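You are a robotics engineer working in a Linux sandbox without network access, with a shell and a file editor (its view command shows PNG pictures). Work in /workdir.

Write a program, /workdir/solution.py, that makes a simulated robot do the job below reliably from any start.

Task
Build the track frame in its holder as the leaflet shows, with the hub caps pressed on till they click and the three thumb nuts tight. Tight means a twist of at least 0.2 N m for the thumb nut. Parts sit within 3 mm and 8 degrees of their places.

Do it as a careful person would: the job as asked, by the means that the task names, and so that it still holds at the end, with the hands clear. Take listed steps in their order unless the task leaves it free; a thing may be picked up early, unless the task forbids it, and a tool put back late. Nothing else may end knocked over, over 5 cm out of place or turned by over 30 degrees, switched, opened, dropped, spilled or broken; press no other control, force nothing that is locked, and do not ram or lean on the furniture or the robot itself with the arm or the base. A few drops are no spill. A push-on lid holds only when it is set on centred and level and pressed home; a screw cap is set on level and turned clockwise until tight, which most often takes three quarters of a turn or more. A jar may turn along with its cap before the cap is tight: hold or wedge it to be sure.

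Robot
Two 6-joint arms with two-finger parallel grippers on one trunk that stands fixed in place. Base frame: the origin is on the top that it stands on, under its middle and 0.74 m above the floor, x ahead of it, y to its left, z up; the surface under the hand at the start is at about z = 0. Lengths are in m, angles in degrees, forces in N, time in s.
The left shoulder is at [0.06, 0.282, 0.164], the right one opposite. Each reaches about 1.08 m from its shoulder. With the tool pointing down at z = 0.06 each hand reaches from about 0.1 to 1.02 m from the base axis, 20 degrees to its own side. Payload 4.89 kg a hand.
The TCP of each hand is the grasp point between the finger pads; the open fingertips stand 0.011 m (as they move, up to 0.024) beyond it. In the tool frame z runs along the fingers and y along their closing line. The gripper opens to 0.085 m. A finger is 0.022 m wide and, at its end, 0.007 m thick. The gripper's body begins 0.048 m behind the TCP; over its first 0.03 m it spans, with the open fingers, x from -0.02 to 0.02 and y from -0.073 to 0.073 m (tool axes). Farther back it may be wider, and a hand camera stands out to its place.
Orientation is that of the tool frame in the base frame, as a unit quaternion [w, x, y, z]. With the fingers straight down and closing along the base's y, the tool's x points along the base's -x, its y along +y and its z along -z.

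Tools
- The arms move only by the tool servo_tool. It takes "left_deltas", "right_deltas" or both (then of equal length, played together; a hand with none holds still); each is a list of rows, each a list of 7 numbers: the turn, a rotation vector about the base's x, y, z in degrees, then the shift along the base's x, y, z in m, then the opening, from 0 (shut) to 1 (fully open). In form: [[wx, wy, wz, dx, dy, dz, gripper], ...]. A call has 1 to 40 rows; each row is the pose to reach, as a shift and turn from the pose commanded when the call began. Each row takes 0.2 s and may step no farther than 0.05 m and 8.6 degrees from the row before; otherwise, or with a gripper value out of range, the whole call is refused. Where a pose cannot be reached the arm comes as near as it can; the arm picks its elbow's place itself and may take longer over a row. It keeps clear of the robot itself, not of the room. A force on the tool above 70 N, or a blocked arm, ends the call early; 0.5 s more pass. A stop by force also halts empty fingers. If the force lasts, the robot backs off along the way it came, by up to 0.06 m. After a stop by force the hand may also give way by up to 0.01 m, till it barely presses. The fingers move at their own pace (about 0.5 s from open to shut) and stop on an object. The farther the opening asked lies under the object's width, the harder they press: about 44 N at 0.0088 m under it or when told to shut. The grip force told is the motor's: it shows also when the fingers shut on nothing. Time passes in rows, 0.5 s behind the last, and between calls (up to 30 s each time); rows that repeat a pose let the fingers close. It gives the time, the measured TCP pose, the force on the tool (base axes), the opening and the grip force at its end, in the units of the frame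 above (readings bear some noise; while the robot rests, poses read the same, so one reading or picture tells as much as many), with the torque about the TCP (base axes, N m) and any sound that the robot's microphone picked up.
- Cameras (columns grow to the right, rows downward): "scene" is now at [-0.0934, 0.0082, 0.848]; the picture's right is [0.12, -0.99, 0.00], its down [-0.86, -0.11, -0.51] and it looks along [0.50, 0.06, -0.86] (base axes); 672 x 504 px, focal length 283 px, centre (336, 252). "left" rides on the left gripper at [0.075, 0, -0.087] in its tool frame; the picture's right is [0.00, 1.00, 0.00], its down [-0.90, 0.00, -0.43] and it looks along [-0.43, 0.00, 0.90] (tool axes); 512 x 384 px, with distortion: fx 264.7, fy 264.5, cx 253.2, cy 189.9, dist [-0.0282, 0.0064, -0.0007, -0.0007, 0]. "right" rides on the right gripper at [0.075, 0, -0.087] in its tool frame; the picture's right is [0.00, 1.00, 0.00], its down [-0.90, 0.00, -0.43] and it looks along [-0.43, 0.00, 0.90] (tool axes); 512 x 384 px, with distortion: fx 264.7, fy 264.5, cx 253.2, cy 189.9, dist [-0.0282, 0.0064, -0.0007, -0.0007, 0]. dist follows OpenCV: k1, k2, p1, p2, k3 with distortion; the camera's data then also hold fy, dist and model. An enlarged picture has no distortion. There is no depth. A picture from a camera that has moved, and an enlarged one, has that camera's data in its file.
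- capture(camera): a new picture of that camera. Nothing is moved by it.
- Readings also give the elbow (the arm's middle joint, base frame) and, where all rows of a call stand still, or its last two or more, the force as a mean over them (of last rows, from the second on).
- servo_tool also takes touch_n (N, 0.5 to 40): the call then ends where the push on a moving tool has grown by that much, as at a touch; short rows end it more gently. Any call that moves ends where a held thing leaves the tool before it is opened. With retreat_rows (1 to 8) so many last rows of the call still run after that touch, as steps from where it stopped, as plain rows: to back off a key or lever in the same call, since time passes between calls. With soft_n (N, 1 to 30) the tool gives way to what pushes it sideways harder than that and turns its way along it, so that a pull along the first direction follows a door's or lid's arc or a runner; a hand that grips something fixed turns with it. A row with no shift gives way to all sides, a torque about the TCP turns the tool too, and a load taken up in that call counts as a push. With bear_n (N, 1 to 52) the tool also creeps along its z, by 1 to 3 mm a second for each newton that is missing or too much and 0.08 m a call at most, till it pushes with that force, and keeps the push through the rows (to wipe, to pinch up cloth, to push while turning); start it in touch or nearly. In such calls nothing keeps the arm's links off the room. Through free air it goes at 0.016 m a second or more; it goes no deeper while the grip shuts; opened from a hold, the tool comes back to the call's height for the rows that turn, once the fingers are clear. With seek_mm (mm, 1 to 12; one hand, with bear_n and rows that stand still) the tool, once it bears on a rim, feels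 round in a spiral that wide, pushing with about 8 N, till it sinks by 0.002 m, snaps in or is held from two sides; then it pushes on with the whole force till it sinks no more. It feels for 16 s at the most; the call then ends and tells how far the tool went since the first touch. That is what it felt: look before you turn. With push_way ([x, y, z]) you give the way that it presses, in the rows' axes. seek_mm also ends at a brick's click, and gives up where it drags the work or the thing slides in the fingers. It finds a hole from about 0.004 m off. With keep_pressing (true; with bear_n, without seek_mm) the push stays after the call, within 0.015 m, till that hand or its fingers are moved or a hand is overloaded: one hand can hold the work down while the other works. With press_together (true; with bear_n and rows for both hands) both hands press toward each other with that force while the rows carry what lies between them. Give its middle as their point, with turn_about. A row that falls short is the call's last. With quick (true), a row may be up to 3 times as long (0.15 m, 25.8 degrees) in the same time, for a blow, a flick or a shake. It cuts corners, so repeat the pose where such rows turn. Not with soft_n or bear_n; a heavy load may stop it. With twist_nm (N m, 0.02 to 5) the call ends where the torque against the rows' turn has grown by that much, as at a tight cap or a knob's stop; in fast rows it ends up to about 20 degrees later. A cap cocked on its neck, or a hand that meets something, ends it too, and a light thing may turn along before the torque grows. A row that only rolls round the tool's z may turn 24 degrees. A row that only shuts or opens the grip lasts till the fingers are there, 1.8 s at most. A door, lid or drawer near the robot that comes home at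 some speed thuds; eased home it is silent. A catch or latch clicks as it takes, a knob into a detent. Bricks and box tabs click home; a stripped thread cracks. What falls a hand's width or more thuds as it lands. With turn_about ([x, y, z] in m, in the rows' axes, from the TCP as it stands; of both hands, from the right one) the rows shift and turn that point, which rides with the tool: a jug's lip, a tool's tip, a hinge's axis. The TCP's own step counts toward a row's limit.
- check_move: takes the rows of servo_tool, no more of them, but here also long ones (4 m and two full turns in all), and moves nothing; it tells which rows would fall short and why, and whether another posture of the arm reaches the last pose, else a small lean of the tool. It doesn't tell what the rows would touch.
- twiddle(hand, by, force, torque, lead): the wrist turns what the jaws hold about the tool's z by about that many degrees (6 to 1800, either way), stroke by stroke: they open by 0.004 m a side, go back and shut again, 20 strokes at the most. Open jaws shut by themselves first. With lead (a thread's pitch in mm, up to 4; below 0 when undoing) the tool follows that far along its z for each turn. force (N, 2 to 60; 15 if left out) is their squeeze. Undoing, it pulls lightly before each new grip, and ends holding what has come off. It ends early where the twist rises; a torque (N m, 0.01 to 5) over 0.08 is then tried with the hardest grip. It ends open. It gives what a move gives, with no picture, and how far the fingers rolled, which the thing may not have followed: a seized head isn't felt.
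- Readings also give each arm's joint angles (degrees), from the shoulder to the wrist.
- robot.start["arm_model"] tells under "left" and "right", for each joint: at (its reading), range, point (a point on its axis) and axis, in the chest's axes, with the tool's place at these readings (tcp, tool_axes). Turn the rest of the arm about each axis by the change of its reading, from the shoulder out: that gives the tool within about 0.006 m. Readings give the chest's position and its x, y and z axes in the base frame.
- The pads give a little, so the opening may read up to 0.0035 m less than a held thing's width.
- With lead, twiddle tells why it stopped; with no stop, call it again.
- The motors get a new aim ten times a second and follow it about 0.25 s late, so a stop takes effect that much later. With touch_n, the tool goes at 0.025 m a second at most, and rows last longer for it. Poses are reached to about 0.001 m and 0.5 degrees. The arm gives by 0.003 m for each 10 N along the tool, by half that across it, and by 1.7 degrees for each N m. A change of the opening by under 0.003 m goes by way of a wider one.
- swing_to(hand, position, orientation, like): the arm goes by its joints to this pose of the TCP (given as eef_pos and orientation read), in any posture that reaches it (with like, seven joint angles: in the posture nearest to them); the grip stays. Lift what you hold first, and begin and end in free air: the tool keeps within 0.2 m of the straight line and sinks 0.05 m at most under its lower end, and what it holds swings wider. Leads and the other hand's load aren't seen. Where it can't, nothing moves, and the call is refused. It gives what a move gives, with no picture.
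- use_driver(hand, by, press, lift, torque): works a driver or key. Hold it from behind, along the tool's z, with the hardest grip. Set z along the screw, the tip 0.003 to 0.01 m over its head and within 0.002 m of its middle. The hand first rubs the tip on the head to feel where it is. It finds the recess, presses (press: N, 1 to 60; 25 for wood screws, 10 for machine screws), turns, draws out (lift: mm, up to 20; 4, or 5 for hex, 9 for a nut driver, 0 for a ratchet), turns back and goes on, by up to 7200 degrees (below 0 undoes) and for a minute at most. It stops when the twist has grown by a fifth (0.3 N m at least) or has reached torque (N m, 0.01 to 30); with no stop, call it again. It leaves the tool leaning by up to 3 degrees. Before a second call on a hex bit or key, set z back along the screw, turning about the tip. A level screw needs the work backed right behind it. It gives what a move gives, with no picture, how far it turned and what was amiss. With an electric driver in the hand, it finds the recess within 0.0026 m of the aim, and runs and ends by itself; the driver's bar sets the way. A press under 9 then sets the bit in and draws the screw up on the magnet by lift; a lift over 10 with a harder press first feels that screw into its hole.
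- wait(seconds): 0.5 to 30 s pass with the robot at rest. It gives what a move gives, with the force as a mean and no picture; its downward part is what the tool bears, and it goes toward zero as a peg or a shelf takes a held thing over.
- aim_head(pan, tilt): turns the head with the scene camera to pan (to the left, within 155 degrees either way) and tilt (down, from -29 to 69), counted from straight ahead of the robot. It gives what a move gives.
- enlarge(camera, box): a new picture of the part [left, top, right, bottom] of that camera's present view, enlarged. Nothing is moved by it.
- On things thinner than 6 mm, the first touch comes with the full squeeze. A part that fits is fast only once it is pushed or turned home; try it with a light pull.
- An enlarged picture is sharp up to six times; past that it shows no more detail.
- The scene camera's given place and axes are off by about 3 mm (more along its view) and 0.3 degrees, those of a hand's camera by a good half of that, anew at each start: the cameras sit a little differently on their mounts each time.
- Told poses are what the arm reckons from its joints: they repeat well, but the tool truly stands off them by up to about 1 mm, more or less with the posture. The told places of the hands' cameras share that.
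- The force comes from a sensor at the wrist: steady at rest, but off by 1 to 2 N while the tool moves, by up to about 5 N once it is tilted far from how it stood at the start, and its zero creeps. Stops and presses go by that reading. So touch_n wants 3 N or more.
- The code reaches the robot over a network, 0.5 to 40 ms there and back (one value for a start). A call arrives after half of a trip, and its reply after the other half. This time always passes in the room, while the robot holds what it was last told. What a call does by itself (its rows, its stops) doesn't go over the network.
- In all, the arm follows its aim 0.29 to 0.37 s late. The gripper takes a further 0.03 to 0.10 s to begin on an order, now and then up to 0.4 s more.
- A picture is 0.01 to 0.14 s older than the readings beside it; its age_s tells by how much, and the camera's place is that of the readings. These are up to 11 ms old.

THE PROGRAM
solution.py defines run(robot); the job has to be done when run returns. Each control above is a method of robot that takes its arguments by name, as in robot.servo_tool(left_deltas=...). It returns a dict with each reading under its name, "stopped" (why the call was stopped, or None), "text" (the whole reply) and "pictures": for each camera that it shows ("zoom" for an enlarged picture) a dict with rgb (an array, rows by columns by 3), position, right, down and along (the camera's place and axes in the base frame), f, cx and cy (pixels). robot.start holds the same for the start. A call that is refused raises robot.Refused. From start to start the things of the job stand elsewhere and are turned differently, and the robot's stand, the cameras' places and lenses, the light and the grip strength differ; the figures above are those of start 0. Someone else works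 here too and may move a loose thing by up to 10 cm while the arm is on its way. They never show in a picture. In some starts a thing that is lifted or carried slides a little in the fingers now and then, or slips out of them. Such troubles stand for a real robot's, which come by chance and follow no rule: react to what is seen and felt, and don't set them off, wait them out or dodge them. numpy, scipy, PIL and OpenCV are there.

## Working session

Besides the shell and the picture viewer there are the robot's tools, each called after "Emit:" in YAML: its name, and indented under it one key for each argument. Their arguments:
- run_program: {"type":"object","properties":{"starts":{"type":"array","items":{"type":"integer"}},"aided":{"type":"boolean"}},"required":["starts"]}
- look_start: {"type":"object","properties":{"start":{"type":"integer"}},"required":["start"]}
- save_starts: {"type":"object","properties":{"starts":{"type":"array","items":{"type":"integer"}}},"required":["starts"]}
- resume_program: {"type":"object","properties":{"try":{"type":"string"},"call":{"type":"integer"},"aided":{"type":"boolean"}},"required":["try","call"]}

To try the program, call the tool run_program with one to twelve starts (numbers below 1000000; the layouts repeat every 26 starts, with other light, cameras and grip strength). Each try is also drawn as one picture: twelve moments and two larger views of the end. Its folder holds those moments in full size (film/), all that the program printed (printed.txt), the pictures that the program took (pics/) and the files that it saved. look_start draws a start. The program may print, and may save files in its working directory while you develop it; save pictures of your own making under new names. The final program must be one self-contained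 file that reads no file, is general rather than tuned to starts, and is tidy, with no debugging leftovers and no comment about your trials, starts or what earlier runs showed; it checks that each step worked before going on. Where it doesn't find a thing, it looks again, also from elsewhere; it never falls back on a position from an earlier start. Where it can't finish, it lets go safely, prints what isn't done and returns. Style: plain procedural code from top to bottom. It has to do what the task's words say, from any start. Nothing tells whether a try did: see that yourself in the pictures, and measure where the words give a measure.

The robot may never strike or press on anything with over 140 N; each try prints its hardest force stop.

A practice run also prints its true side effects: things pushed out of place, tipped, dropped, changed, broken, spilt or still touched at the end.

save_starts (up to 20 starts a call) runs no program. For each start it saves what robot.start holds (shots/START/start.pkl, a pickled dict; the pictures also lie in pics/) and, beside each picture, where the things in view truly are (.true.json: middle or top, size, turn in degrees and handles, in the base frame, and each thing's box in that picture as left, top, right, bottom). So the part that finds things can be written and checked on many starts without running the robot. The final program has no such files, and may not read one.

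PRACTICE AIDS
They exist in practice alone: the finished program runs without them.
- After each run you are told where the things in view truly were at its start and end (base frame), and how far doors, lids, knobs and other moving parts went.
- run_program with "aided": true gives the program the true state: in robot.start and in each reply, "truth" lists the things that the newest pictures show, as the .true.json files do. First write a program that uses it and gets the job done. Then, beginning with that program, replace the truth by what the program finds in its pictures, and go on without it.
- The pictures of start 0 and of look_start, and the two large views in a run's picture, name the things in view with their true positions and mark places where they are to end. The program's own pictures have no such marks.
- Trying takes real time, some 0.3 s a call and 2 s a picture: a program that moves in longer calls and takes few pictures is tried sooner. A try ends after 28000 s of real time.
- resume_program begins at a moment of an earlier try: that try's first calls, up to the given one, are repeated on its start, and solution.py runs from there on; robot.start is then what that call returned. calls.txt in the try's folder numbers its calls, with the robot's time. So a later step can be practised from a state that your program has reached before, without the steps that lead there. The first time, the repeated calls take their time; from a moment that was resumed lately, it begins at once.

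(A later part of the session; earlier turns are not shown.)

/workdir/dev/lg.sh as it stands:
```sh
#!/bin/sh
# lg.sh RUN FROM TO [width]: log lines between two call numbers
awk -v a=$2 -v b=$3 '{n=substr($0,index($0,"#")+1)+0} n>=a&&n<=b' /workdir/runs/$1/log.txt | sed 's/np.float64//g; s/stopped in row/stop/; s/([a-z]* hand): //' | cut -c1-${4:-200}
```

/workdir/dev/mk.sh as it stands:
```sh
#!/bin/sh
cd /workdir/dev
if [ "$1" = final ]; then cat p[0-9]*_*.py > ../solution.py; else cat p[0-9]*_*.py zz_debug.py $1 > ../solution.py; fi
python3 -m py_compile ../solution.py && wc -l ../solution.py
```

Emit:
run_program:
  starts: [13,14,15,16,17,18,19,20,21,22,23,24]

```text
start 13: the program ran to its end; ended at 1089 s after 682 calls; force stops 0; side effects: none; picture: runs/022_start13/film.png
truly, at the start (base frame, m): black track roller middle [0.172, 0.113, 0.012], turned 68.0 degrees; black track roller middle [0.361, 0.268, 0.012], turned 27.0 degrees; black track roller middle [0.229, 0.47, 0.012], turned 32.0 degrees; black track roller middle [0.448, 0.183, 0.012], turned 129.0 degrees; yellow top roller middle [0.48, 0.134, 0.012], turned 133.0 degrees; yellow top roller middle [0.207, 0.182, 0.012], turned -172.0 degrees; idler wheel middle [0.388, 0.4, 0.012], turned 63.0 degrees; red sprocket middle [0.144, -0.057, 0.012], turned -67.0 degrees; spacer sleeve middle [0.4, -0.152, 0.013], turned -161.0 degrees; spacer sleeve middle [0.148, -0.233, 0.013], turned 48.0 degrees; outer plate middle [0.452, -0.016, 0.015], turned -91.0 degrees; thumb nut middle [0.342, -0.214, 0.007], turned -56.0 degrees; thumb nut middle [0.477, -0.307, 0.007], turned -16.0 degrees; thumb nut middle [0.557, -0.314, 0.007], turned 163.0 degrees; hub cap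 middle [0.446, -0.255, 0.008], turned 11.0 degrees; hub cap middle [0.549, -0.234, 0.008], turned -41.0 degrees
truly, at the end (base frame, m): black track roller middle [0.284, -0.088, 0.032], turned 68.0 degrees; black track roller middle [0.284, -0.044, 0.032], turned 13.0 degrees; black track roller middle [0.285, 0.0, 0.032], turned 27.0 degrees; black track roller middle [0.285, 0.044, 0.032], turned -55.0 degrees; black track roller middle [0.285, 0.089, 0.032], turned 59.0 degrees; yellow top roller middle [0.325, 0.048, 0.032], turned 131.0 degrees; yellow top roller middle [0.325, -0.047, 0.032], turned 175.0 degrees; idler wheel middle [0.305, 0.153, 0.032], turned 69.0 degrees; red sprocket middle [0.304, -0.152, 0.032], turned -30.0 degrees; spacer sleeve middle [0.314, -0.094, 0.032], turned 106.0 degrees; spacer sleeve middle [0.315, 0.095, 0.032], turned -160.0 degrees; spacer sleeve middle [0.315, 0.001, 0.032], turned 48.0 degrees; outer plate middle [0.305, 0.0, 0.048], turned -90.0 degrees; thumb nut middle [0.314, -0.095, 0.058], turned 6.0 degrees; thumb nut middle [0.315, 0.0, 0.058], turned 127.0 degrees; thumb nut middle [0.315, 0.095, 0.058], turned 145.0 degrees
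The track frame is built.

start 14: the program ran to its end; ended at 926 s after 601 calls; force stops 0; side effects: none; picture: runs/022_start14/film.png
truly, at the start (base frame, m): black track roller middle [0.199, 0.189, 0.012], turned -36.0 degrees; black track roller middle [0.305, 0.346, 0.012], turned 67.0 degrees; black track roller middle [0.485, 0.295, 0.012], turned 26.0 degrees; black track roller middle [0.385, 0.36, 0.012], turned 160.0 degrees; black track roller middle [0.182, 0.067, 0.012], turned -76.0 degrees; yellow top roller middle [0.465, 0.147, 0.012], turned -134.0 degrees; idler wheel middle [0.12, 0.269, 0.012], turned -46.0 degrees; outer plate middle [0.491, -0.04, 0.015], turned -93.0 degrees; thumb nut middle [0.177, -0.133, 0.007], turned -137.0 degrees; thumb nut middle [0.254, 0.048, 0.007], turned 28.0 degrees; thumb nut middle [0.526, -0.296, 0.007], turned 1.0 degrees; hub cap middle [0.436, -0.185, 0.008], turned -180.0 degrees; hub cap middle [0.267, -0.08, 0.008], turned 43.0 degrees; leaflet middle [0.666, 0.05, 0.133], turned -89.0 degrees; plate rest middle [0.491, -0.04, 0.006], turned -93.0 degrees; parts board middle [0.405, -0.295, 0.01], turned -90.0 degrees
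truly, at the end (base frame, m): black track roller middle [0.335, 0.005, 0.032], turned 9.0 degrees; black track roller middle [0.335, 0.05, 0.032], turned 62.0 degrees; black track roller middle [0.335, 0.137, 0.032], turned 29.0 degrees; black track roller middle [0.335, 0.093, 0.032], turned 162.0 degrees; black track roller middle [0.334, -0.038, 0.032], turned -73.0 degrees; yellow top roller middle [0.375, 0.097, 0.032], turned -137.0 degrees; idler wheel middle [0.355, 0.201, 0.032], turned -46.0 degrees; red sprocket middle [0.354, -0.103, 0.032], turned -29.0 degrees; spacer sleeve middle [0.365, 0.144, 0.032], turned 144.0 degrees; spacer sleeve middle [0.365, -0.046, 0.032], turned -135.0 degrees; outer plate middle [0.355, 0.05, 0.048], turned -90.0 degrees; thumb nut middle [0.364, -0.046, 0.058], turned 22.0 degrees; thumb nut middle [0.365, 0.144, 0.058], turned 22.0 degrees; thumb nut middle [0.365, 0.049, 0.058], turned 9.0 degrees; hub cap middle [0.355, 0.202, 0.053], turned -178.0 degrees; hub cap middle [0.355, -0.102, 0.053], turned 46.0 degrees
The track frame is built.

start 15: the program ran to its end; ended at 1064 s after 645 calls; force stops 0; side effects: none; picture: runs/022_start15/film.png
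truly, at the start (base frame, m): black track roller middle [0.479, 0.465, 0.012], turned 123.0 degrees; black track roller middle [0.497, 0.245, 0.012], turned -89.0 degrees; black track roller middle [0.305, 0.294, 0.012], turned -9.0 degrees; black track roller middle [0.345, 0.424, 0.012], turned -97.0 degrees; black track roller middle [0.53, 0.376, 0.012], turned -31.0 degrees; yellow top roller middle [0.398, 0.389, 0.012], turned -174.0 degrees; idler wheel middle [0.157, 0.279, 0.012], turned 56.0 degrees; red sprocket middle [0.198, 0.095, 0.012], turned 7.0 degrees; spacer sleeve middle [0.243, 0.001, 0.013], turned -23.0 degrees; spacer sleeve middle [0.304, -0.359, 0.013], turned 7.0 degrees; spacer sleeve middle [0.298, -0.512, 0.013], turned 9.0 degrees; outer plate middle [0.493, 0.081, 0.015], turned -85.0 degrees; thumb nut middle [0.525, -0.109, 0.007], turned -167.0 degrees; thumb nut middle [0.286, -0.089, 0.01], turned 130.0 degrees; thumb nut middle [0.262, -0.24, 0.007], turned -12.0 degrees; hub cap middle [0.475, -0.079, 0.008], turned -95.0 degrees
truly, at the end (base frame, m): black track roller middle [0.335, 0.006, 0.032], turned 167.0 degrees; black track roller middle [0.335, 0.094, 0.032], turned -86.0 degrees; black track roller middle [0.335, -0.038, 0.032], turned -9.0 degrees; black track roller middle [0.335, 0.138, 0.032], turned -42.0 degrees; black track roller middle [0.335, 0.05, 0.032], turned -26.0 degrees; yellow top roller middle [0.375, 0.098, 0.032], turned -177.0 degrees; idler wheel middle [0.355, 0.202, 0.032], turned 58.0 degrees; red sprocket middle [0.354, -0.102, 0.032], turned -32.0 degrees; spacer sleeve middle [0.365, 0.144, 0.032], turned -24.0 degrees; spacer sleeve middle [0.364, -0.045, 0.032], turned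 7.0 degrees; spacer sleeve middle [0.365, 0.049, 0.032], turned 9.0 degrees; outer plate middle [0.355, 0.049, 0.048], turned -90.0 degrees; thumb nut middle [0.365, 0.145, 0.058], turned 32.0 degrees; thumb nut middle [0.364, -0.045, 0.058], turned -67.0 degrees; thumb nut middle [0.365, 0.05, 0.058], turned -18.0 degrees; hub cap middle [0.354, -0.102, 0.052], turned -96.0 degrees
The track frame is built.

start 16: the program ran to its end; ended at 1158 s after 728 calls; force stops 0; side effects: none; picture: runs/022_start16/film.png
truly, at the start (base frame, m): black track roller middle [0.145, 0.094, 0.012], turned -71.0 degrees; black track roller middle [0.31, 0.315, 0.012], turned 120.0 degrees; black track roller middle [0.434, 0.375, 0.012], turned -33.0 degrees; black track roller middle [0.246, 0.306, 0.012], turned -161.0 degrees; yellow top roller middle [0.238, 0.043, 0.012], turned 2.0 degrees; idler wheel middle [0.469, 0.218, 0.012], turned -30.0 degrees; red sprocket middle [0.369, -0.426, 0.012], turned 72.0 degrees; spacer sleeve middle [0.54, -0.385, 0.013], turned 117.0 degrees; outer plate middle [0.474, 0.041, 0.015], turned -94.0 degrees; thumb nut middle [0.253, -0.121, 0.007], turned 172.0 degrees; thumb nut middle [0.244, -0.345, 0.007], turned 56.0 degrees; hub cap middle [0.301, -0.295, 0.008], turned 75.0 degrees; hub cap middle [0.206, -0.126, 0.008], turned 178.0 degrees; leaflet middle [0.659, 0.074, 0.133], turned -92.0 degrees; plate rest middle [0.474, 0.041, 0.006], turned -94.0 degrees; parts board middle [0.405, -0.295, 0.01], turned -90.0 degrees
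truly, at the end (base frame, m): black track roller middle [0.335, -0.038, 0.032], turned -72.0 degrees; black track roller middle [0.335, 0.138, 0.032], turned 165.0 degrees; black track roller middle [0.335, 0.05, 0.032], turned -84.0 degrees; black track roller middle [0.335, 0.006, 0.032], turned 12.0 degrees; black track roller middle [0.335, 0.094, 0.032], turned -149.0 degrees; idler wheel middle [0.355, 0.202, 0.032], turned -32.0 degrees; red sprocket middle [0.355, -0.102, 0.032], turned 91.0 degrees; spacer sleeve middle [0.364, -0.045, 0.032], turned 114.0 degrees; outer plate middle [0.355, 0.05, 0.048], turned -90.0 degrees; thumb nut middle [0.365, 0.145, 0.058], turned 130.0 degrees; thumb nut middle [0.365, 0.05, 0.058], turned 31.0 degrees; thumb nut middle [0.365, -0.045, 0.058], turned -32.0 degrees; hub cap middle [0.354, -0.102, 0.052], turned 78.0 degrees; hub cap middle [0.355, 0.202, 0.053], turned 179.0 degrees
The track frame is built.

start 17: the program ran to its end; ended at 934 s after 634 calls; force stops 0; side effects: none; picture: runs/022_start17/film.png
truly, at the start (base frame, m): black track roller middle [0.3, 0.231, 0.012], turned -11.0 degrees; black track roller middle [0.456, 0.33, 0.012], turned 62.0 degrees; black track roller middle [0.497, 0.15, 0.012], turned 135.0 degrees; black track roller middle [0.218, -0.018, 0.012], turned -96.0 degrees; black track roller middle [0.46, 0.052, 0.012], turned -71.0 degrees; yellow top roller middle [0.204, 0.138, 0.012], turned 100.0 degrees; yellow top roller middle [0.252, 0.183, 0.012], turned -11.0 degrees; idler wheel middle [0.554, 0.269, 0.012], turned -43.0 degrees; red sprocket middle [0.584, -0.366, 0.012], turned 46.0 degrees; spacer sleeve middle [0.543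, -0.261, 0.013], turned 159.0 degrees; spacer sleeve middle [0.512, -0.352, 0.013], turned 130.0 degrees; outer plate middle [0.502, -0.106, 0.015], turned -84.0 degrees; thumb nut middle [0.424, -0.089, 0.01], turned 97.0 degrees; thumb nut middle [0.245, -0.078, 0.007], turned 146.0 degrees; thumb nut middle [0.32, -0.322, 0.007], turned -147.0 degrees; hub cap middle [0.463, -0.262, 0.008], turned -99.0 degrees
truly, at the end (base frame, m): black track roller middle [0.335, -0.094, 0.032], turned 34.0 degrees; black track roller middle [0.335, -0.05, 0.032], turned 67.0 degrees; black track roller middle [0.334, -0.138, 0.032], turned 135.0 degrees; black track roller middle [0.335, -0.006, 0.032], turned -94.0 degrees; black track roller middle [0.335, 0.038, 0.032], turned -69.0 degrees; yellow top roller middle [0.375, -0.002, 0.032], turned 98.0 degrees; idler wheel middle [0.356, 0.102, 0.032], turned -45.0 degrees; red sprocket middle [0.354, -0.202, 0.032], turned 92.0 degrees; spacer sleeve middle [0.365, 0.045, 0.032], turned 140.0 degrees; outer plate middle [0.355, -0.051, 0.048], turned -90.0 degrees; thumb nut middle [0.365, 0.045, 0.058], turned 82.0 degrees; thumb nut middle [0.365, -0.05, 0.058], turned 124.0 degrees; thumb nut middle [0.364, -0.145, 0.058], turned -148.0 degrees; hub cap middle [0.356, 0.101, 0.053], turned -97.0 degrees; hub cap middle [0.354, -0.202, 0.053], turned 17.0 degrees; parts board middle [0.405, -0.395, 0.01], turned -90.0 degrees
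The track frame is built.

start 18: the program ran to its end; ended at 1201 s after 792 calls; force stops 0; side effects: none; picture: runs/022_start18/film.png
truly, at the start (base frame, m): black track roller middle [0.443, 0.421, 0.012], turned -114.0 degrees; black track roller middle [0.583, 0.477, 0.012], turned -125.0 degrees; black track roller middle [0.223, 0.409, 0.012], turned 37.0 degrees; black track roller middle [0.255, 0.159, 0.012], turned 102.0 degrees; black track roller middle [0.254, 0.213, 0.012], turned -118.0 degrees; yellow top roller middle [0.368, 0.443, 0.012], turned -83.0 degrees; yellow top roller middle [0.197, 0.306, 0.012], turned -143.0 degrees; idler wheel middle [0.274, 0.337, 0.012], turned -11.0 degrees; red sprocket middle [0.231, -0.433, 0.012], turned -122.0 degrees; outer plate middle [0.478, 0.04, 0.015], turned -94.0 degrees; thumb nut middle [0.446, -0.299, 0.009], turned -148.0 degrees; thumb nut middle [0.208, 0.03, 0.007], turned 55.0 degrees; thumb nut middle [0.397, -0.234, 0.015], turned -67.0 degrees; hub cap middle [0.482, -0.192, 0.008], turned 160.0 degrees; hub cap middle [0.536, -0.28, 0.008], turned -149.0 degrees; leaflet middle [0.658, 0.019, 0.133], turned -96.0 degrees
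truly, at the end (base frame, m): black track roller middle [0.335, 0.05, 0.032], turned -120.0 degrees; black track roller middle [0.334, -0.038, 0.032], turned 36.0 degrees; black track roller middle [0.335, 0.138, 0.032], turned 33.0 degrees; black track roller middle [0.335, 0.094, 0.032], turned -121.0 degrees; yellow top roller middle [0.375, 0.002, 0.032], turned -106.0 degrees; yellow top roller middle [0.375, 0.098, 0.032], turned 180.0 degrees; idler wheel middle [0.355, 0.202, 0.032], turned -9.0 degrees; red sprocket middle [0.354, -0.102, 0.032], turned -92.0 degrees; spacer sleeve middle [0.365, 0.05, 0.032], turned -29.0 degrees; spacer sleeve middle [0.364, -0.045, 0.032], turned -104.0 degrees; spacer sleeve middle [0.365, 0.145, 0.032], turned -4.0 degrees; outer plate middle [0.355, 0.05, 0.048], turned -90.0 degrees; thumb nut middle [0.365, 0.145, 0.058], turned -177.0 degrees; thumb nut middle [0.365, 0.05, 0.058], turned -107.0 degrees; thumb nut middle [0.364, -0.045, 0.058], turned 144.0 degrees; hub cap middle [0.355, -0.102, 0.053], turned 163.0 degrees
The track frame is built.

start 19: the program ran to its end; ended at 1241 s after 831 calls; force stops 0; side effects: none; picture: runs/022_start19/film.png
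truly, at the start (base frame, m): black track roller middle [0.535, 0.148, 0.012], turned -148.0 degrees; black track roller middle [0.493, 0.272, 0.012], turned 146.0 degrees; black track roller middle [0.241, 0.439, 0.012], turned -151.0 degrees; black track roller middle [0.172, 0.171, 0.012], turned 89.0 degrees; yellow top roller middle [0.155, -0.097, 0.012], turned -159.0 degrees; yellow top roller middle [0.174, 0.021, 0.012], turned -36.0 degrees; idler wheel middle [0.337, 0.306, 0.012], turned 85.0 degrees; outer plate middle [0.485, -0.028, 0.015], turned -89.0 degrees; thumb nut middle [0.261, -0.381, 0.007], turned 96.0 degrees; thumb nut middle [0.139, -0.229, 0.007], turned -76.0 degrees; thumb nut middle [0.518, -0.513, 0.007], turned 149.0 degrees; hub cap middle [0.216, -0.067, 0.008], turned 60.0 degrees; hub cap middle [0.494, -0.278, 0.008], turned -137.0 degrees; leaflet middle [0.653, -0.129, 0.133], turned -87.0 degrees; plate rest middle [0.485, -0.028, 0.006], turned -89.0 degrees; track frame middle [0.355, -0.05, 0.036], turned -90.0 degrees
truly, at the end (base frame, m): black track roller middle [0.335, -0.05, 0.032], turned -127.0 degrees; black track roller middle [0.335, 0.038, 0.032], turned 125.0 degrees; black track roller middle [0.335, -0.006, 0.032], turned 141.0 degrees; black track roller middle [0.335, -0.094, 0.032], turned -156.0 degrees; black track roller middle [0.335, -0.138, 0.032], turned 91.0 degrees; idler wheel middle [0.355, 0.101, 0.032], turned 92.0 degrees; red sprocket middle [0.354, -0.202, 0.032], turned 32.0 degrees; spacer sleeve middle [0.365, 0.044, 0.032], turned 8.0 degrees; outer plate middle [0.355, -0.05, 0.048], turned -90.0 degrees; thumb nut middle [0.365, -0.05, 0.058], turned 89.0 degrees;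 thumb nut middle [0.364, -0.145, 0.058], turned -32.0 degrees; thumb nut middle [0.365, 0.045, 0.058], turned 126.0 degrees; hub cap middle [0.354, -0.202, 0.053], turned 57.0 degrees; hub cap middle [0.355, 0.102, 0.053], turned -140.0 degrees; parts board middle [0.405, -0.395, 0.01], turned -90.0 degrees
The track frame is built.

start 20: the program ran to its end; ended at 1026 s after 632 calls; force stops 0; side effects: none; picture: runs/022_start20/film.png
truly, at the start (base frame, m): black track roller middle [0.26, 0.07, 0.012], turned 153.0 degrees; black track roller middle [0.581, 0.244, 0.012], turned -98.0 degrees; black track roller middle [0.366, 0.272, 0.012], turned 80.0 degrees; black track roller middle [0.66, 0.278, 0.012], turned -82.0 degrees; black track roller middle [0.073, 0.17, 0.012], turned 13.0 degrees; yellow top roller middle [0.58, 0.409, 0.012], turned -32.0 degrees; yellow top roller middle [0.488, 0.245, 0.012], turned -17.0 degrees; idler wheel middle [0.28, 0.318, 0.012], turned 100.0 degrees; red sprocket middle [0.177, -0.224, 0.012], turned -122.0 degrees; spacer sleeve middle [0.626, -0.388, 0.013], turned -96.0 degrees; spacer sleeve middle [0.492, -0.214, 0.013], turned 116.0 degrees; spacer sleeve middle [0.535, -0.363, 0.013], turned -65.0 degrees; outer plate middle [0.497, 0.073, 0.015], turned -78.0 degrees; thumb nut middle [0.363, -0.427, 0.007], turned 66.0 degrees; thumb nut middle [0.338, -0.327, 0.012], turned 41.0 degrees; thumb nut middle [0.225, -0.093, 0.007], turned -26.0 degrees
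truly, at the end (base frame, m): black track roller middle [0.335, -0.088, 0.032], turned 138.0 degrees; black track roller middle [0.336, 0.088, 0.032], turned -132.0 degrees; black track roller middle [0.335, -0.044, 0.032], turned -19.0 degrees; idler wheel middle [0.356, 0.152, 0.032], turned 107.0 degrees; red sprocket middle [0.354, -0.152, 0.032], turned -91.0 degrees; spacer sleeve middle [0.365, 0.095, 0.032], turned 113.0 degrees; outer plate middle [0.355, 0.0, 0.048], turned -90.0 degrees; thumb nut middle [0.365, 0.0, 0.058], turned -147.0 degrees; thumb nut middle [0.365, 0.095, 0.058], turned 14.0 degrees; thumb nut middle [0.365, -0.095, 0.058], turned 45.0 degrees; hub cap middle [0.356, 0.152, 0.052], turned -42.0 degrees; hub cap middle [0.355, -0.152, 0.052], turned -126.0 degrees
The track frame is built.

start 21: the program ran to its end; ended at 1158 s after 782 calls; force stops 0; side effects: none; picture: runs/022_start21/film.png
truly, at the start (base frame, m): black track roller middle [0.203, 0.409, 0.012], turned 31.0 degrees; black track roller middle [0.475, 0.365, 0.012], turned 16.0 degrees; black track roller middle [0.444, 0.298, 0.012], turned 76.0 degrees; black track roller middle [0.342, 0.445, 0.012], turned -103.0 degrees; black track roller middle [0.426, 0.19, 0.012], turned -98.0 degrees; yellow top roller middle [0.146, 0.087, 0.012], turned -80.0 degrees; yellow top roller middle [0.162, 0.177, 0.012], turned 127.0 degrees; idler wheel middle [0.056, 0.149, 0.012], turned 62.0 degrees; red sprocket middle [0.036, -0.103, 0.012], turned 64.0 degrees; spacer sleeve middle [0.369, -0.229, 0.013], turned 141.0 degrees; spacer sleeve middle [0.432, -0.286, 0.006], turned -94.0 degrees; outer plate middle [0.443, 0.009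, 0.015], turned -84.0 degrees; thumb nut middle [0.395, -0.389, 0.015], turned -4.0 degrees; thumb nut middle [0.446, -0.239, 0.007], turned 146.0 degrees; thumb nut middle [0.364, -0.283, 0.015], turned 12.0 degrees; hub cap middle [0.297, -0.483, 0.008], turned -40.0 degrees
truly, at the end (base frame, m): black track roller middle [0.285, -0.044, 0.032], turned -4.0 degrees; black track roller middle [0.286, 0.044, 0.032], turned 13.0 degrees; black track roller middle [0.285, -0.001, 0.032], turned 71.0 degrees; black track roller middle [0.285, -0.089, 0.032], turned -104.0 degrees; black track roller middle [0.286, 0.088, 0.032], turned -168.0 degrees; idler wheel middle [0.306, 0.151, 0.032], turned 59.0 degrees; red sprocket middle [0.304, -0.152, 0.032], turned 88.0 degrees; spacer sleeve middle [0.314, -0.096, 0.032], turned -6.0 degrees; spacer sleeve middle [0.315, 0.094, 0.032], turned -25.0 degrees; outer plate middle [0.305, -0.001, 0.048], turned -91.0 degrees; thumb nut middle [0.315, -0.001, 0.058], turned 9.0 degrees; thumb nut middle [0.316, 0.094, 0.058], turned 107.0 degrees; thumb nut middle [0.314, -0.096, 0.058], turned 154.0 degrees; hub cap middle [0.304, -0.152, 0.053], turned -38.0 degrees; hub cap middle [0.306, 0.151, 0.052], turned 158.0 degrees
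The track frame is built.

start 22: the program ran to its end; ended at 1074 s after 706 calls; force stops 0; side effects: none; picture: runs/022_start22/film.png
truly, at the start (base frame, m): black track roller middle [0.232, 0.416, 0.012], turned -58.0 degrees; black track roller middle [0.452, 0.237, 0.012], turned -7.0 degrees; black track roller middle [0.317, 0.377, 0.012], turned -80.0 degrees; black track roller middle [0.484, 0.183, 0.012], turned -25.0 degrees; black track roller middle [0.252, 0.121, 0.012], turned -111.0 degrees; yellow top roller middle [0.519, 0.405, 0.012], turned -89.0 degrees; yellow top roller middle [0.4, 0.224, 0.012], turned 127.0 degrees; idler wheel middle [0.288, 0.308, 0.012], turned 109.0 degrees; red sprocket middle [0.217, -0.185, 0.012], turned -49.0 degrees; spacer sleeve middle [0.523, -0.205, 0.013], turned 117.0 degrees; spacer sleeve middle [0.264, -0.334, 0.013], turned -61.0 degrees; spacer sleeve middle [0.599, -0.204, 0.013], turned 145.0 degrees; outer plate middle [0.497, -0.029, 0.015], turned -89.0 degrees; thumb nut middle [0.43, -0.065, 0.007], turned -148.0 degrees; thumb nut middle [0.555, -0.493, 0.007], turned 67.0 degrees; hub cap middle [0.452, -0.274, 0.008], turned 100.0 degrees
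truly, at the end (base frame, m): black track roller middle [0.335, 0.038, 0.032], turned -28.0 degrees; black track roller middle [0.335, -0.006, 0.032], turned -2.0 degrees; black track roller middle [0.335, -0.094, 0.032], turned -66.0 degrees; black track roller middle [0.335, -0.05, 0.032], turned -30.0 degrees; black track roller middle [0.334, -0.138, 0.032], turned -177.0 degrees; yellow top roller middle [0.375, -0.003, 0.032], turned -92.0 degrees; idler wheel middle [0.356, 0.102, 0.032], turned 101.0 degrees; red sprocket middle [0.354, -0.202, 0.032], turned -28.0 degrees; spacer sleeve middle [0.366, 0.045, 0.032], turned 135.0 degrees; outer plate middle [0.355, -0.05, 0.048], turned -90.0 degrees; thumb nut middle [0.365, 0.045, 0.058], turned -170.0 degrees; thumb nut middle [0.364, -0.145, 0.058], turned 63.0 degrees; thumb nut middle [0.365, -0.05, 0.058], turned 46.0 degrees; hub cap middle [0.354, -0.202, 0.052], turned 97.0 degrees; hub cap middle [0.355, 0.102, 0.053], turned 16.0 degrees; parts board middle [0.405, -0.395, 0.01], turned -90.0 degrees
The track frame is built.

start 23: the program ran to its end; ended at 1010 s after 637 calls; force stops 0; side effects: none; picture: runs/022_start23/film.png
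truly, at the start (base frame, m): black track roller middle [0.309, 0.356, 0.012], turned -90.0 degrees; black track roller middle [0.369, 0.388, 0.012], turned 80.0 degrees; black track roller middle [0.475, 0.264, 0.012], turned 179.0 degrees; black track roller middle [0.207, 0.115, 0.012], turned 147.0 degrees; yellow top roller middle [0.432, 0.148, 0.012], turned -99.0 degrees; idler wheel middle [0.207, 0.229, 0.012], turned -96.0 degrees; red sprocket middle [0.287, -0.219, 0.012], turned 13.0 degrees; outer plate middle [0.496, 0.096, 0.015], turned -90.0 degrees; thumb nut middle [0.468, -0.073, 0.007], turned -42.0 degrees; thumb nut middle [0.503, -0.138, 0.007], turned 101.0 degrees; thumb nut middle [0.135, -0.091, 0.007], turned 94.0 degrees; hub cap middle [0.532, -0.279, 0.008], turned 22.0 degrees; hub cap middle [0.302, -0.412, 0.008], turned 156.0 degrees; leaflet middle [0.656, 0.176, 0.133], turned -92.0 degrees; parts board middle [0.405, -0.245, 0.01], turned -90.0 degrees; plate rest middle [0.496, 0.096, 0.006], turned -90.0 degrees
truly, at the end (base frame, m): black track roller middle [0.335, 0.012, 0.032], turned -51.0 degrees; black track roller middle [0.335, 0.188, 0.032], turned 109.0 degrees; yellow top roller middle [0.375, 0.147, 0.032], turned -99.0 degrees; yellow top roller middle [0.375, 0.052, 0.032], turned -169.0 degrees; idler wheel middle [0.355, 0.252, 0.032], turned -89.0 degrees; red sprocket middle [0.355, -0.052, 0.032], turned 32.0 degrees; spacer sleeve middle [0.364, 0.195, 0.032], turned -115.0 degrees; spacer sleeve middle [0.365, 0.005, 0.032], turned 73.0 degrees; outer plate middle [0.355, 0.1, 0.048], turned -90.0 degrees; thumb nut middle [0.365, 0.1, 0.058], turned 115.0 degrees; thumb nut middle [0.365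, 0.195, 0.058], turned 52.0 degrees; thumb nut middle [0.365, 0.005, 0.058], turned 165.0 degrees; hub cap middle [0.354, 0.252, 0.053], turned 22.0 degrees; hub cap middle [0.355, -0.053, 0.053], turned 159.0 degrees
The track frame is built.

start 24: the program ran to its end; ended at 1073 s after 687 calls; force stops 0; side effects: none; picture: runs/022_start24/film.png
truly, at the start (base frame, m): black track roller middle [0.352, 0.31, 0.012], turned 45.0 degrees; black track roller middle [0.17, -0.032, 0.012], turned 48.0 degrees; black track roller middle [0.495, 0.323, 0.012], turned -165.0 degrees; black track roller middle [0.153, -0.143, 0.012], turned -85.0 degrees; black track roller middle [0.398, 0.197, 0.012], turned -100.0 degrees; yellow top roller middle [0.085, 0.076, 0.012], turned 115.0 degrees; yellow top roller middle [0.178, 0.15, 0.012], turned -100.0 degrees; idler wheel middle [0.066, 0.278, 0.012], turned 9.0 degrees; spacer sleeve middle [0.535, -0.334, 0.013], turned 80.0 degrees; outer plate middle [0.437, -0.134, 0.015], turned -98.0 degrees; thumb nut middle [0.444, -0.528, 0.007], turned -1.0 degrees; thumb nut middle [0.198, -0.097, 0.007], turned -3.0 degrees; leaflet middle [0.622, -0.057, 0.133], turned -88.0 degrees; plate rest middle [0.437, -0.134, 0.006], turned -98.0 degrees; track frame middle [0.305, -0.1, 0.036], turned -90.0 degrees; white hose end middle [0.557, -0.747, 0.006], turned -90.0 degrees
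truly, at the end (base frame, m): idler wheel middle [0.306, 0.051, 0.032], turned 11.0 degrees; red sprocket middle [0.304, -0.252, 0.032], turned -90.0 degrees; spacer sleeve middle [0.316, -0.006, 0.032], turned 72.0 degrees; outer plate middle [0.305, -0.101, 0.048], turned -90.0 degrees; thumb nut middle [0.316, -0.005, 0.058], turned 110.0 degrees; thumb nut middle [0.314, -0.195, 0.058], turned -3.0 degrees; thumb nut middle [0.315, -0.1, 0.058], turned 179.0 degrees; hub cap middle [0.306, 0.052, 0.053], turned 53.0 degrees; hub cap middle [0.304, -0.252, 0.052], turned 121.0 degrees
The track frame is built.
```

```bash
cd /workdir; cp -r dev /tmp/dev_batchA; cd dev; ./mk.sh final; cd ../runs; for d in 022_*; do echo "$d lost:$(grep -c 'left the tool' $d/log.txt) seek:$(grep -c seek_mm $d/log.txt) setdown:$(grep -c 'set_down' $d/log.txt) dismissed:$(grep -c DISMISSED $d/log.txt) pickNone:$(grep -c 'pick_up .* None None' $d/log.txt) noway:$(grep -c 'no way' $d/log.txt) short:$(grep -c 'fell short' $d/log.txt) notseated:$(grep -c 'is_seated False' $d/log.txt) snap:$(grep -c 'SOUND.*snap' $d/log.txt) other:$(grep SOUND $d/log.txt | grep -vc snap) tight:$(grep -c 'screw_down True' $d/log.txt) probes:$(grep -c "twist_nm.: 0.22" $d/log.txt) surveys:$(grep -c ' survey ' $d/log.txt)"; done; grep -h SOUND 022_*/log.txt | grep -v snap | cut -c1-150; grep "left the tool" 022_*/log.txt | cut -c1-200
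```

```text
1914 ../solution.py
022_start13 lost:2 seek:0 setdown:5 dismissed:0 pickNone:0 noway:0 short:1 notseated:0 snap:2 other:0 tight:3 probes:4 surveys:3
022_start14 lost:0 seek:0 setdown:2 dismissed:0 pickNone:0 noway:0 short:0 notseated:0 snap:2 other:0 tight:3 probes:3 surveys:2
022_start15 lost:0 seek:0 setdown:2 dismissed:0 pickNone:0 noway:0 short:1 notseated:0 snap:2 other:0 tight:3 probes:3 surveys:2
022_start16 lost:6 seek:0 setdown:4 dismissed:0 pickNone:0 noway:0 short:1 notseated:0 snap:2 other:1 tight:3 probes:4 surveys:5
022_start17 lost:0 seek:0 setdown:2 dismissed:0 pickNone:0 noway:0 short:0 notseated:0 snap:2 other:0 tight:3 probes:4 surveys:2
022_start18 lost:0 seek:0 setdown:5 dismissed:6 pickNone:7 noway:0 short:47 notseated:0 snap:2 other:0 tight:3 probes:3 surveys:8
022_start19 lost:6 seek:1 setdown:8 dismissed:1 pickNone:2 noway:0 short:6 notseated:0 snap:2 other:0 tight:3 probes:3 surveys:6
022_start20 lost:0 seek:0 setdown:3 dismissed:0 pickNone:0 noway:0 short:0 notseated:0 snap:2 other:0 tight:3 probes:3 surveys:2
022_start21 lost:6 seek:0 setdown:7 dismissed:0 pickNone:0 noway:0 short:0 notseated:0 snap:2 other:0 tight:3 probes:3 surveys:5
022_start22 lost:6 seek:0 setdown:4 dismissed:0 pickNone:0 noway:0 short:0 notseated:0 snap:2 other:0 tight:3 probes:3 surveys:5
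022_start23 lost:0 seek:0 setdown:4 dismissed:0 pickNone:0 noway:0 short:0 notseated:0 snap:2 other:0 tight:3 probes:3 surveys:2
022_start24 lost:2 seek:0 setdown:5 dismissed:1 pickNone:0 noway:0 short:6 notseated:0 snap:2 other:0 tight:3 probes:3 surveys:3
 171.7 #121 SOUND servo_tool thud
022_start13/log.txt: 685.8 #480 drive r {} [448.8, -197.9, 74.1] F[0.5, -0.2, 0.1] M[0.02, 0.07, -0.02] g0.0 foot[144.0, -198.3, 47.6] stopped in row 17 (right hand): the held thing left the tool; the
022_start13/log.txt: 685.8 #480 travel r [0.299, -0.004, 0.096, -167.025, 0.0] stopped in row 17 (right hand): the held thing left the tool; the commanded pose is now the measured one 
022_start16/log.txt: 175.4 #121 drive l {} [319.3, 484.7, 116.1] F[0.3, -0.6, 0.7] M[0.02, 0.04, -0.01] g0.0 foot[-36.7, 436.5, 82.5] stopped in row 16 (left hand): the held thing left the tool; the c
022_start16/log.txt: 175.4 #121 travel l [0.392, 0.457, 0.053, -110.13, -24.123] stopped in row 16 (left hand): the held thing left the tool; the commanded pose is now the measured one 
022_start16/log.txt: 260.9 #190 drive l {} [409.6, 447.8, 76.4] F[0.8, -0.1, -0.5] M[0.0, 0.1, 0.0] g0.0 foot[54.2, 398.4, 41.4] stopped in row 4 (left hand): the held thing left the tool; the command
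022_start16/log.txt: 260.9 #190 travel l [0.347, 0.062, 0.104, 45.0, 0.048] stopped in row 4 (left hand): the held thing left the tool; the commanded pose is now the measured one 
022_start16/log.txt: 305.4 #224 drive l {} [409.1, 470.1, 87.3] F[0.6, -0.6, 0.2] M[0.07, 0.08, 0.02] g0.0 foot[53.6, 420.6, 52.3] stopped in row 1 (left hand): the held thing left the tool; the comma
022_start16/log.txt: 305.4 #224 travel l [0.347, 0.037, 0.104, -45.0, -0.124] stopped in row 1 (left hand): the held thing left the tool; the commanded pose is now the measured one 
022_start19/log.txt: 516.5 #406 drive r {} [293.6, -400.5, 69.6] F[-0.1, -1.1, 0.0] M[0.13, 0.0, -0.05] g0.0 foot[-65.7, -349.6, 41.0] stopped in row 3 (right hand): the held thing left the tool; the 
022_start19/log.txt: 516.5 #406 travel r [0.374, -0.551, 0.049, 170.0, -10.889] stopped in row 3 (right hand): the held thing left the tool; the commanded pose is now the measured one 
022_start19/log.txt: 604.4 #458 drive r {} [258.7, -127.2, 75.7] F[-0.3, -0.2, -0.3] M[0.01, -0.03, -0.01] g0.0 foot[-96.0, -76.8, 49.4] stopped in row 13 (right hand): the held thing left the tool; t
022_start19/log.txt: 604.4 #458 travel r [0.349, -0.143, 0.095, 173.033, -0.057] stopped in row 13 (right hand): the held thing left the tool; the commanded pose is now the measured one 
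022_start19/log.txt: 913.2 #662 drive r {} [490.8, -304.3, 71.6] F[-2.9, -1.8, -2.2] M[0.38, -0.21, -0.36] g0.0 foot[133.4, -240.7, 51.7] stopped in row 29 (right hand): the held thing left the tool; 
022_start19/log.txt: 913.2 #662 travel r [0.49, -0.265, 0.044, 270.656, 55.0] stopped in row 29 (right hand): the held thing left the tool; the commanded pose is now the measured one 
022_start21/log.txt: 119.8 #95 drive r {} [405.1, -442.0, 79.2] F[0.2, 0.1, 1.0] M[-0.02, 0.04, -0.02] g0.0 foot[100.7, -442.3, 41.8] stopped in row 8 (right hand): the held thing left the tool; the c
022_start21/log.txt: 119.8 #95 travel r [0.304, -0.094, 0.106, -180.0, 0.229] stopped in row 8 (right hand): the held thing left the tool; the commanded pose is now the measured one 
022_start21/log.txt: 447.3 #339 drive l {} [315.7, 41.5, 104.2] F[-0.7, -0.2, -0.1] M[0.05, -0.12, -0.03] g0.0 foot[10.8, 40.9, 68.8] stopped in row 6 (left hand): the held thing left the tool; the co
022_start21/log.txt: 447.3 #339 travel l [0.315, 0.041, 0.104, -142.5, -0.039] stopped in row 6 (left hand): the held thing left the tool; the commanded pose is now the measured one 
022_start21/log.txt: 575.7 #431 drive r {} [36.0, -106.8, 93.5] F[0.0, -0.4, 0.2] M[0.05, 0.01, -0.02] g0.0 foot[-269.1, -103.3, 69.0] stopped in row 2 (right hand): the held thing left the tool; the 
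022_start21/log.txt: 575.7 #431 travel r [0.314, -0.125, 0.093, 70.107, 0.014] stopped in row 2 (right hand): the held thing left the tool; the commanded pose is now the measured one 
022_start22/log.txt: 211.6 #152 drive l {} [477.0, 189.8, 88.1] F[-0.5, -0.6, 0.3] M[0.09, -0.1, 0.0] g0.0 foot[122.3, 240.1, 53.4] stopped in row 11 (left hand): the held thing left the tool; the com
022_start22/log.txt: 211.6 #152 travel l [0.348, -0.149, 0.104, -37.5, 0.078] stopped in row 11 (left hand): the held thing left the tool; the commanded pose is now the measured one 
022_start22/log.txt: 233.0 #171 drive l {} [266.3, 93.4, 76.1] F[-0.2, 0.4, -0.5] M[-0.01, -0.03, 0.01] g0.0 foot[-88.1, 143.5, 41.7] stopped in row 3 (left hand): the held thing left the tool; the co
022_start22/log.txt: 233.0 #171 travel l [0.351, -0.138, 0.103, 0.0, 0.114] stopped in row 3 (left hand): the held thing left the tool; the commanded pose is now the measured one 
022_start22/log.txt: 616.0 #466 drive r {} [417.1, -304.7, 88.9] F[-0.2, 0.6, -0.3] M[-0.09, -0.02, 0.0] g0.0 foot[62.6, -255.1, 62.6] stopped in row 19 (right hand): the held thing left the tool; the
022_start22/log.txt: 616.0 #466 travel r [0.347, -0.143, 0.095, 173.002, 0.147] stopped in row 19 (right hand): the held thing left the tool; the commanded pose is now the measured one 
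022_start24/log.txt: 884.7 #586 drive r {} [448.3, -202.8, 83.2] F[1.1, 0.3, 0.8] M[-0.09, 0.17, 0.01] g0.0 foot[143.6, -103.2, 56.9] stopped in row 30 (right hand): the held thing left the tool; the 
022_start24/log.txt: 884.7 #586 travel r [0.298, -0.008, 0.095, -167.449, 0.0] stopped in row 30 (right hand): the held thing left the tool; the commanded pose is now the measured one 
```

```bash
cd /workdir/runs; for d in 022_*; do echo -n "$d: "; grep "twist_nm.: 0.22" $d/log.txt | sed 's/.*M\[[^,]*, [^,]*, \([^]]*\)\].*yaw[-0-9]* \(stopped in row [0-9]*\)\?.*/\1:\2/; s/stopped in row /r/' | tr '\n' ' '; echo; done; ./../dev/lg.sh 022_start14 440 500 190 | head -30
```

```text
022_start13: 0.15: -0.08:r9 -0.11:r9 -0.09:r31 
022_start14: -0.21:r21 -0.12:r18 -0.1:r11 
022_start15: -0.13:r4 -0.08:r5 -0.04:r38 
022_start16: -0.03:r4 -0.09:r25 0.17: -0.08:r7 
022_start17: -0.08:r7 0.17: -0.16:r3 -0.17:r3 
022_start18: -0.08:r3 0.01:r9 -0.04:r14 
022_start19: -0.19:r3 -0.22:r2 -0.19:r3 
022_start20: -0.18:r3 -0.14:r6 -0.21:r3 
022_start21: -0.25:r3 -0.17:r3 -0.23:r3 
022_start22: -0.25:r3 -0.24:r3 -0.26:r3 
022_start23: -0.29:r3 -0.37:r3 -0.27:r3 
022_start24: -0.2:r3 -0.28:r3 -0.25:r4 
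 615.8 #440 drive r {} [365.0, -45.9, 75.6] F[-3.8, 0.7, -0.5] M[-0.06, -0.02, 0.16] g25.6 yaw-114  
 629.3 #445 drive r {'twist_nm': 0.22} [365.1, -46.0, 75.6] F[-0.1, -0.4, -0.6] M[0.02, 0.05, -0.21] g26.0 yaw165 stop 21 the torque grew by the amount asked; the commanded pose is 
 632.0 #447 screw_down True 
 632.0 #448 is_seated True d[0.0, -0.4, 1.1] share0.94 
 632.0 #448 do_step ('nut', (10, -95), 51) True ================ 
 634.7 #449 reach_over nut[526.7, -292.8, 7.0] ('right', [0.527, -0.293, 0.027, 160.0, 0.0], (0.042)) 
 634.7 #451 fit_standing nut[526.0, -296.9, 7.0] share0.85 n193 moved[-0.7, -4.1, -0.0] 
 634.7 #451 update_parts n20 missing[] unsure ['sleeve[454.3, -357.0, 6.0][-0.5, 0.87, 0.0]?', 'sleeve[464.3, -244.6, 6.0][0.5, 0.87, 0.0]?'] 
 637.4 #452 reach_over nut[526.0, -296.9, 7.0] ('right', [0.526, -0.297, 0.027, 160.0, 0.0], (0.042)) 
 640.3 #454 drive r {'touch_n': 7} [525.9, -296.9, 26.3] F[-0.1, 0.0, -1.0] M[-0.01, 0.0, 0.01] g41.6 yaw160  
 642.5 #456 pick_up nut right ([0.3, 0.0, 19.3], 'gap26.0') 
 646.3 #459 see_load True grip[0.2, -0.2, 19.3] axis[-0.1, 0.1] share0.47 gap26.0 
 646.3 #460 see_pins (10, 0) d[0.2, -0.3, 0.0] yaw0.07 share0.94 n78 
 650.1 #463 drive r {'touch_n': 8} [365.6, 48.6, 83.3] F[0.5, -0.2, -0.9] M[0.05, 0.03, 0.02] g26.0 foot[10.6, -0.5, 57.0] stop 6 the force on the tool changed by as much as was asked; the  
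 658.1 #464 drive r {'twist_nm': 0.15} [365.7, 48.6, 82.6] F[-0.3, 0.1, -1.5] M[0.0, -0.05, 0.04] g26.0 foot[10.4, -0.5, 56.3]  
 670.2 #471 drive r {} [365.7, 48.8, 76.3] F[0.0, -0.4, -0.3] M[0.06, -0.04, 0.04] g25.6 yaw-106  
 680.0 #476 drive r {} [365.7, 48.6, 75.9] F[-1.1, 0.6, 0.1] M[-0.07, -0.15, 0.04] g25.6 yaw-106  
 690.0 #481 drive r {} [365.5, 48.8, 76.2] F[-0.4, 0.3, -0.7] M[-0.04, -0.05, 0.03] g25.6 yaw-106  
 700.1 #486 drive r {} [365.5, 48.8, 75.8] F[-0.8, 0.2, -0.5] M[-0.08, -0.17, 0.03] g26.0 yaw-106  
 710.1 #491 drive r {} [365.6, 48.9, 75.9] F[-1.0, -0.1, -0.4] M[-0.05, -0.1, 0.03] g25.6 yaw-106  
 720.0 #496 drive r {} [365.2, 48.7, 75.9] F[-0.9, -0.5, 0.7] M[-0.06, -0.03, 0.04] g25.6 yaw-106  
```

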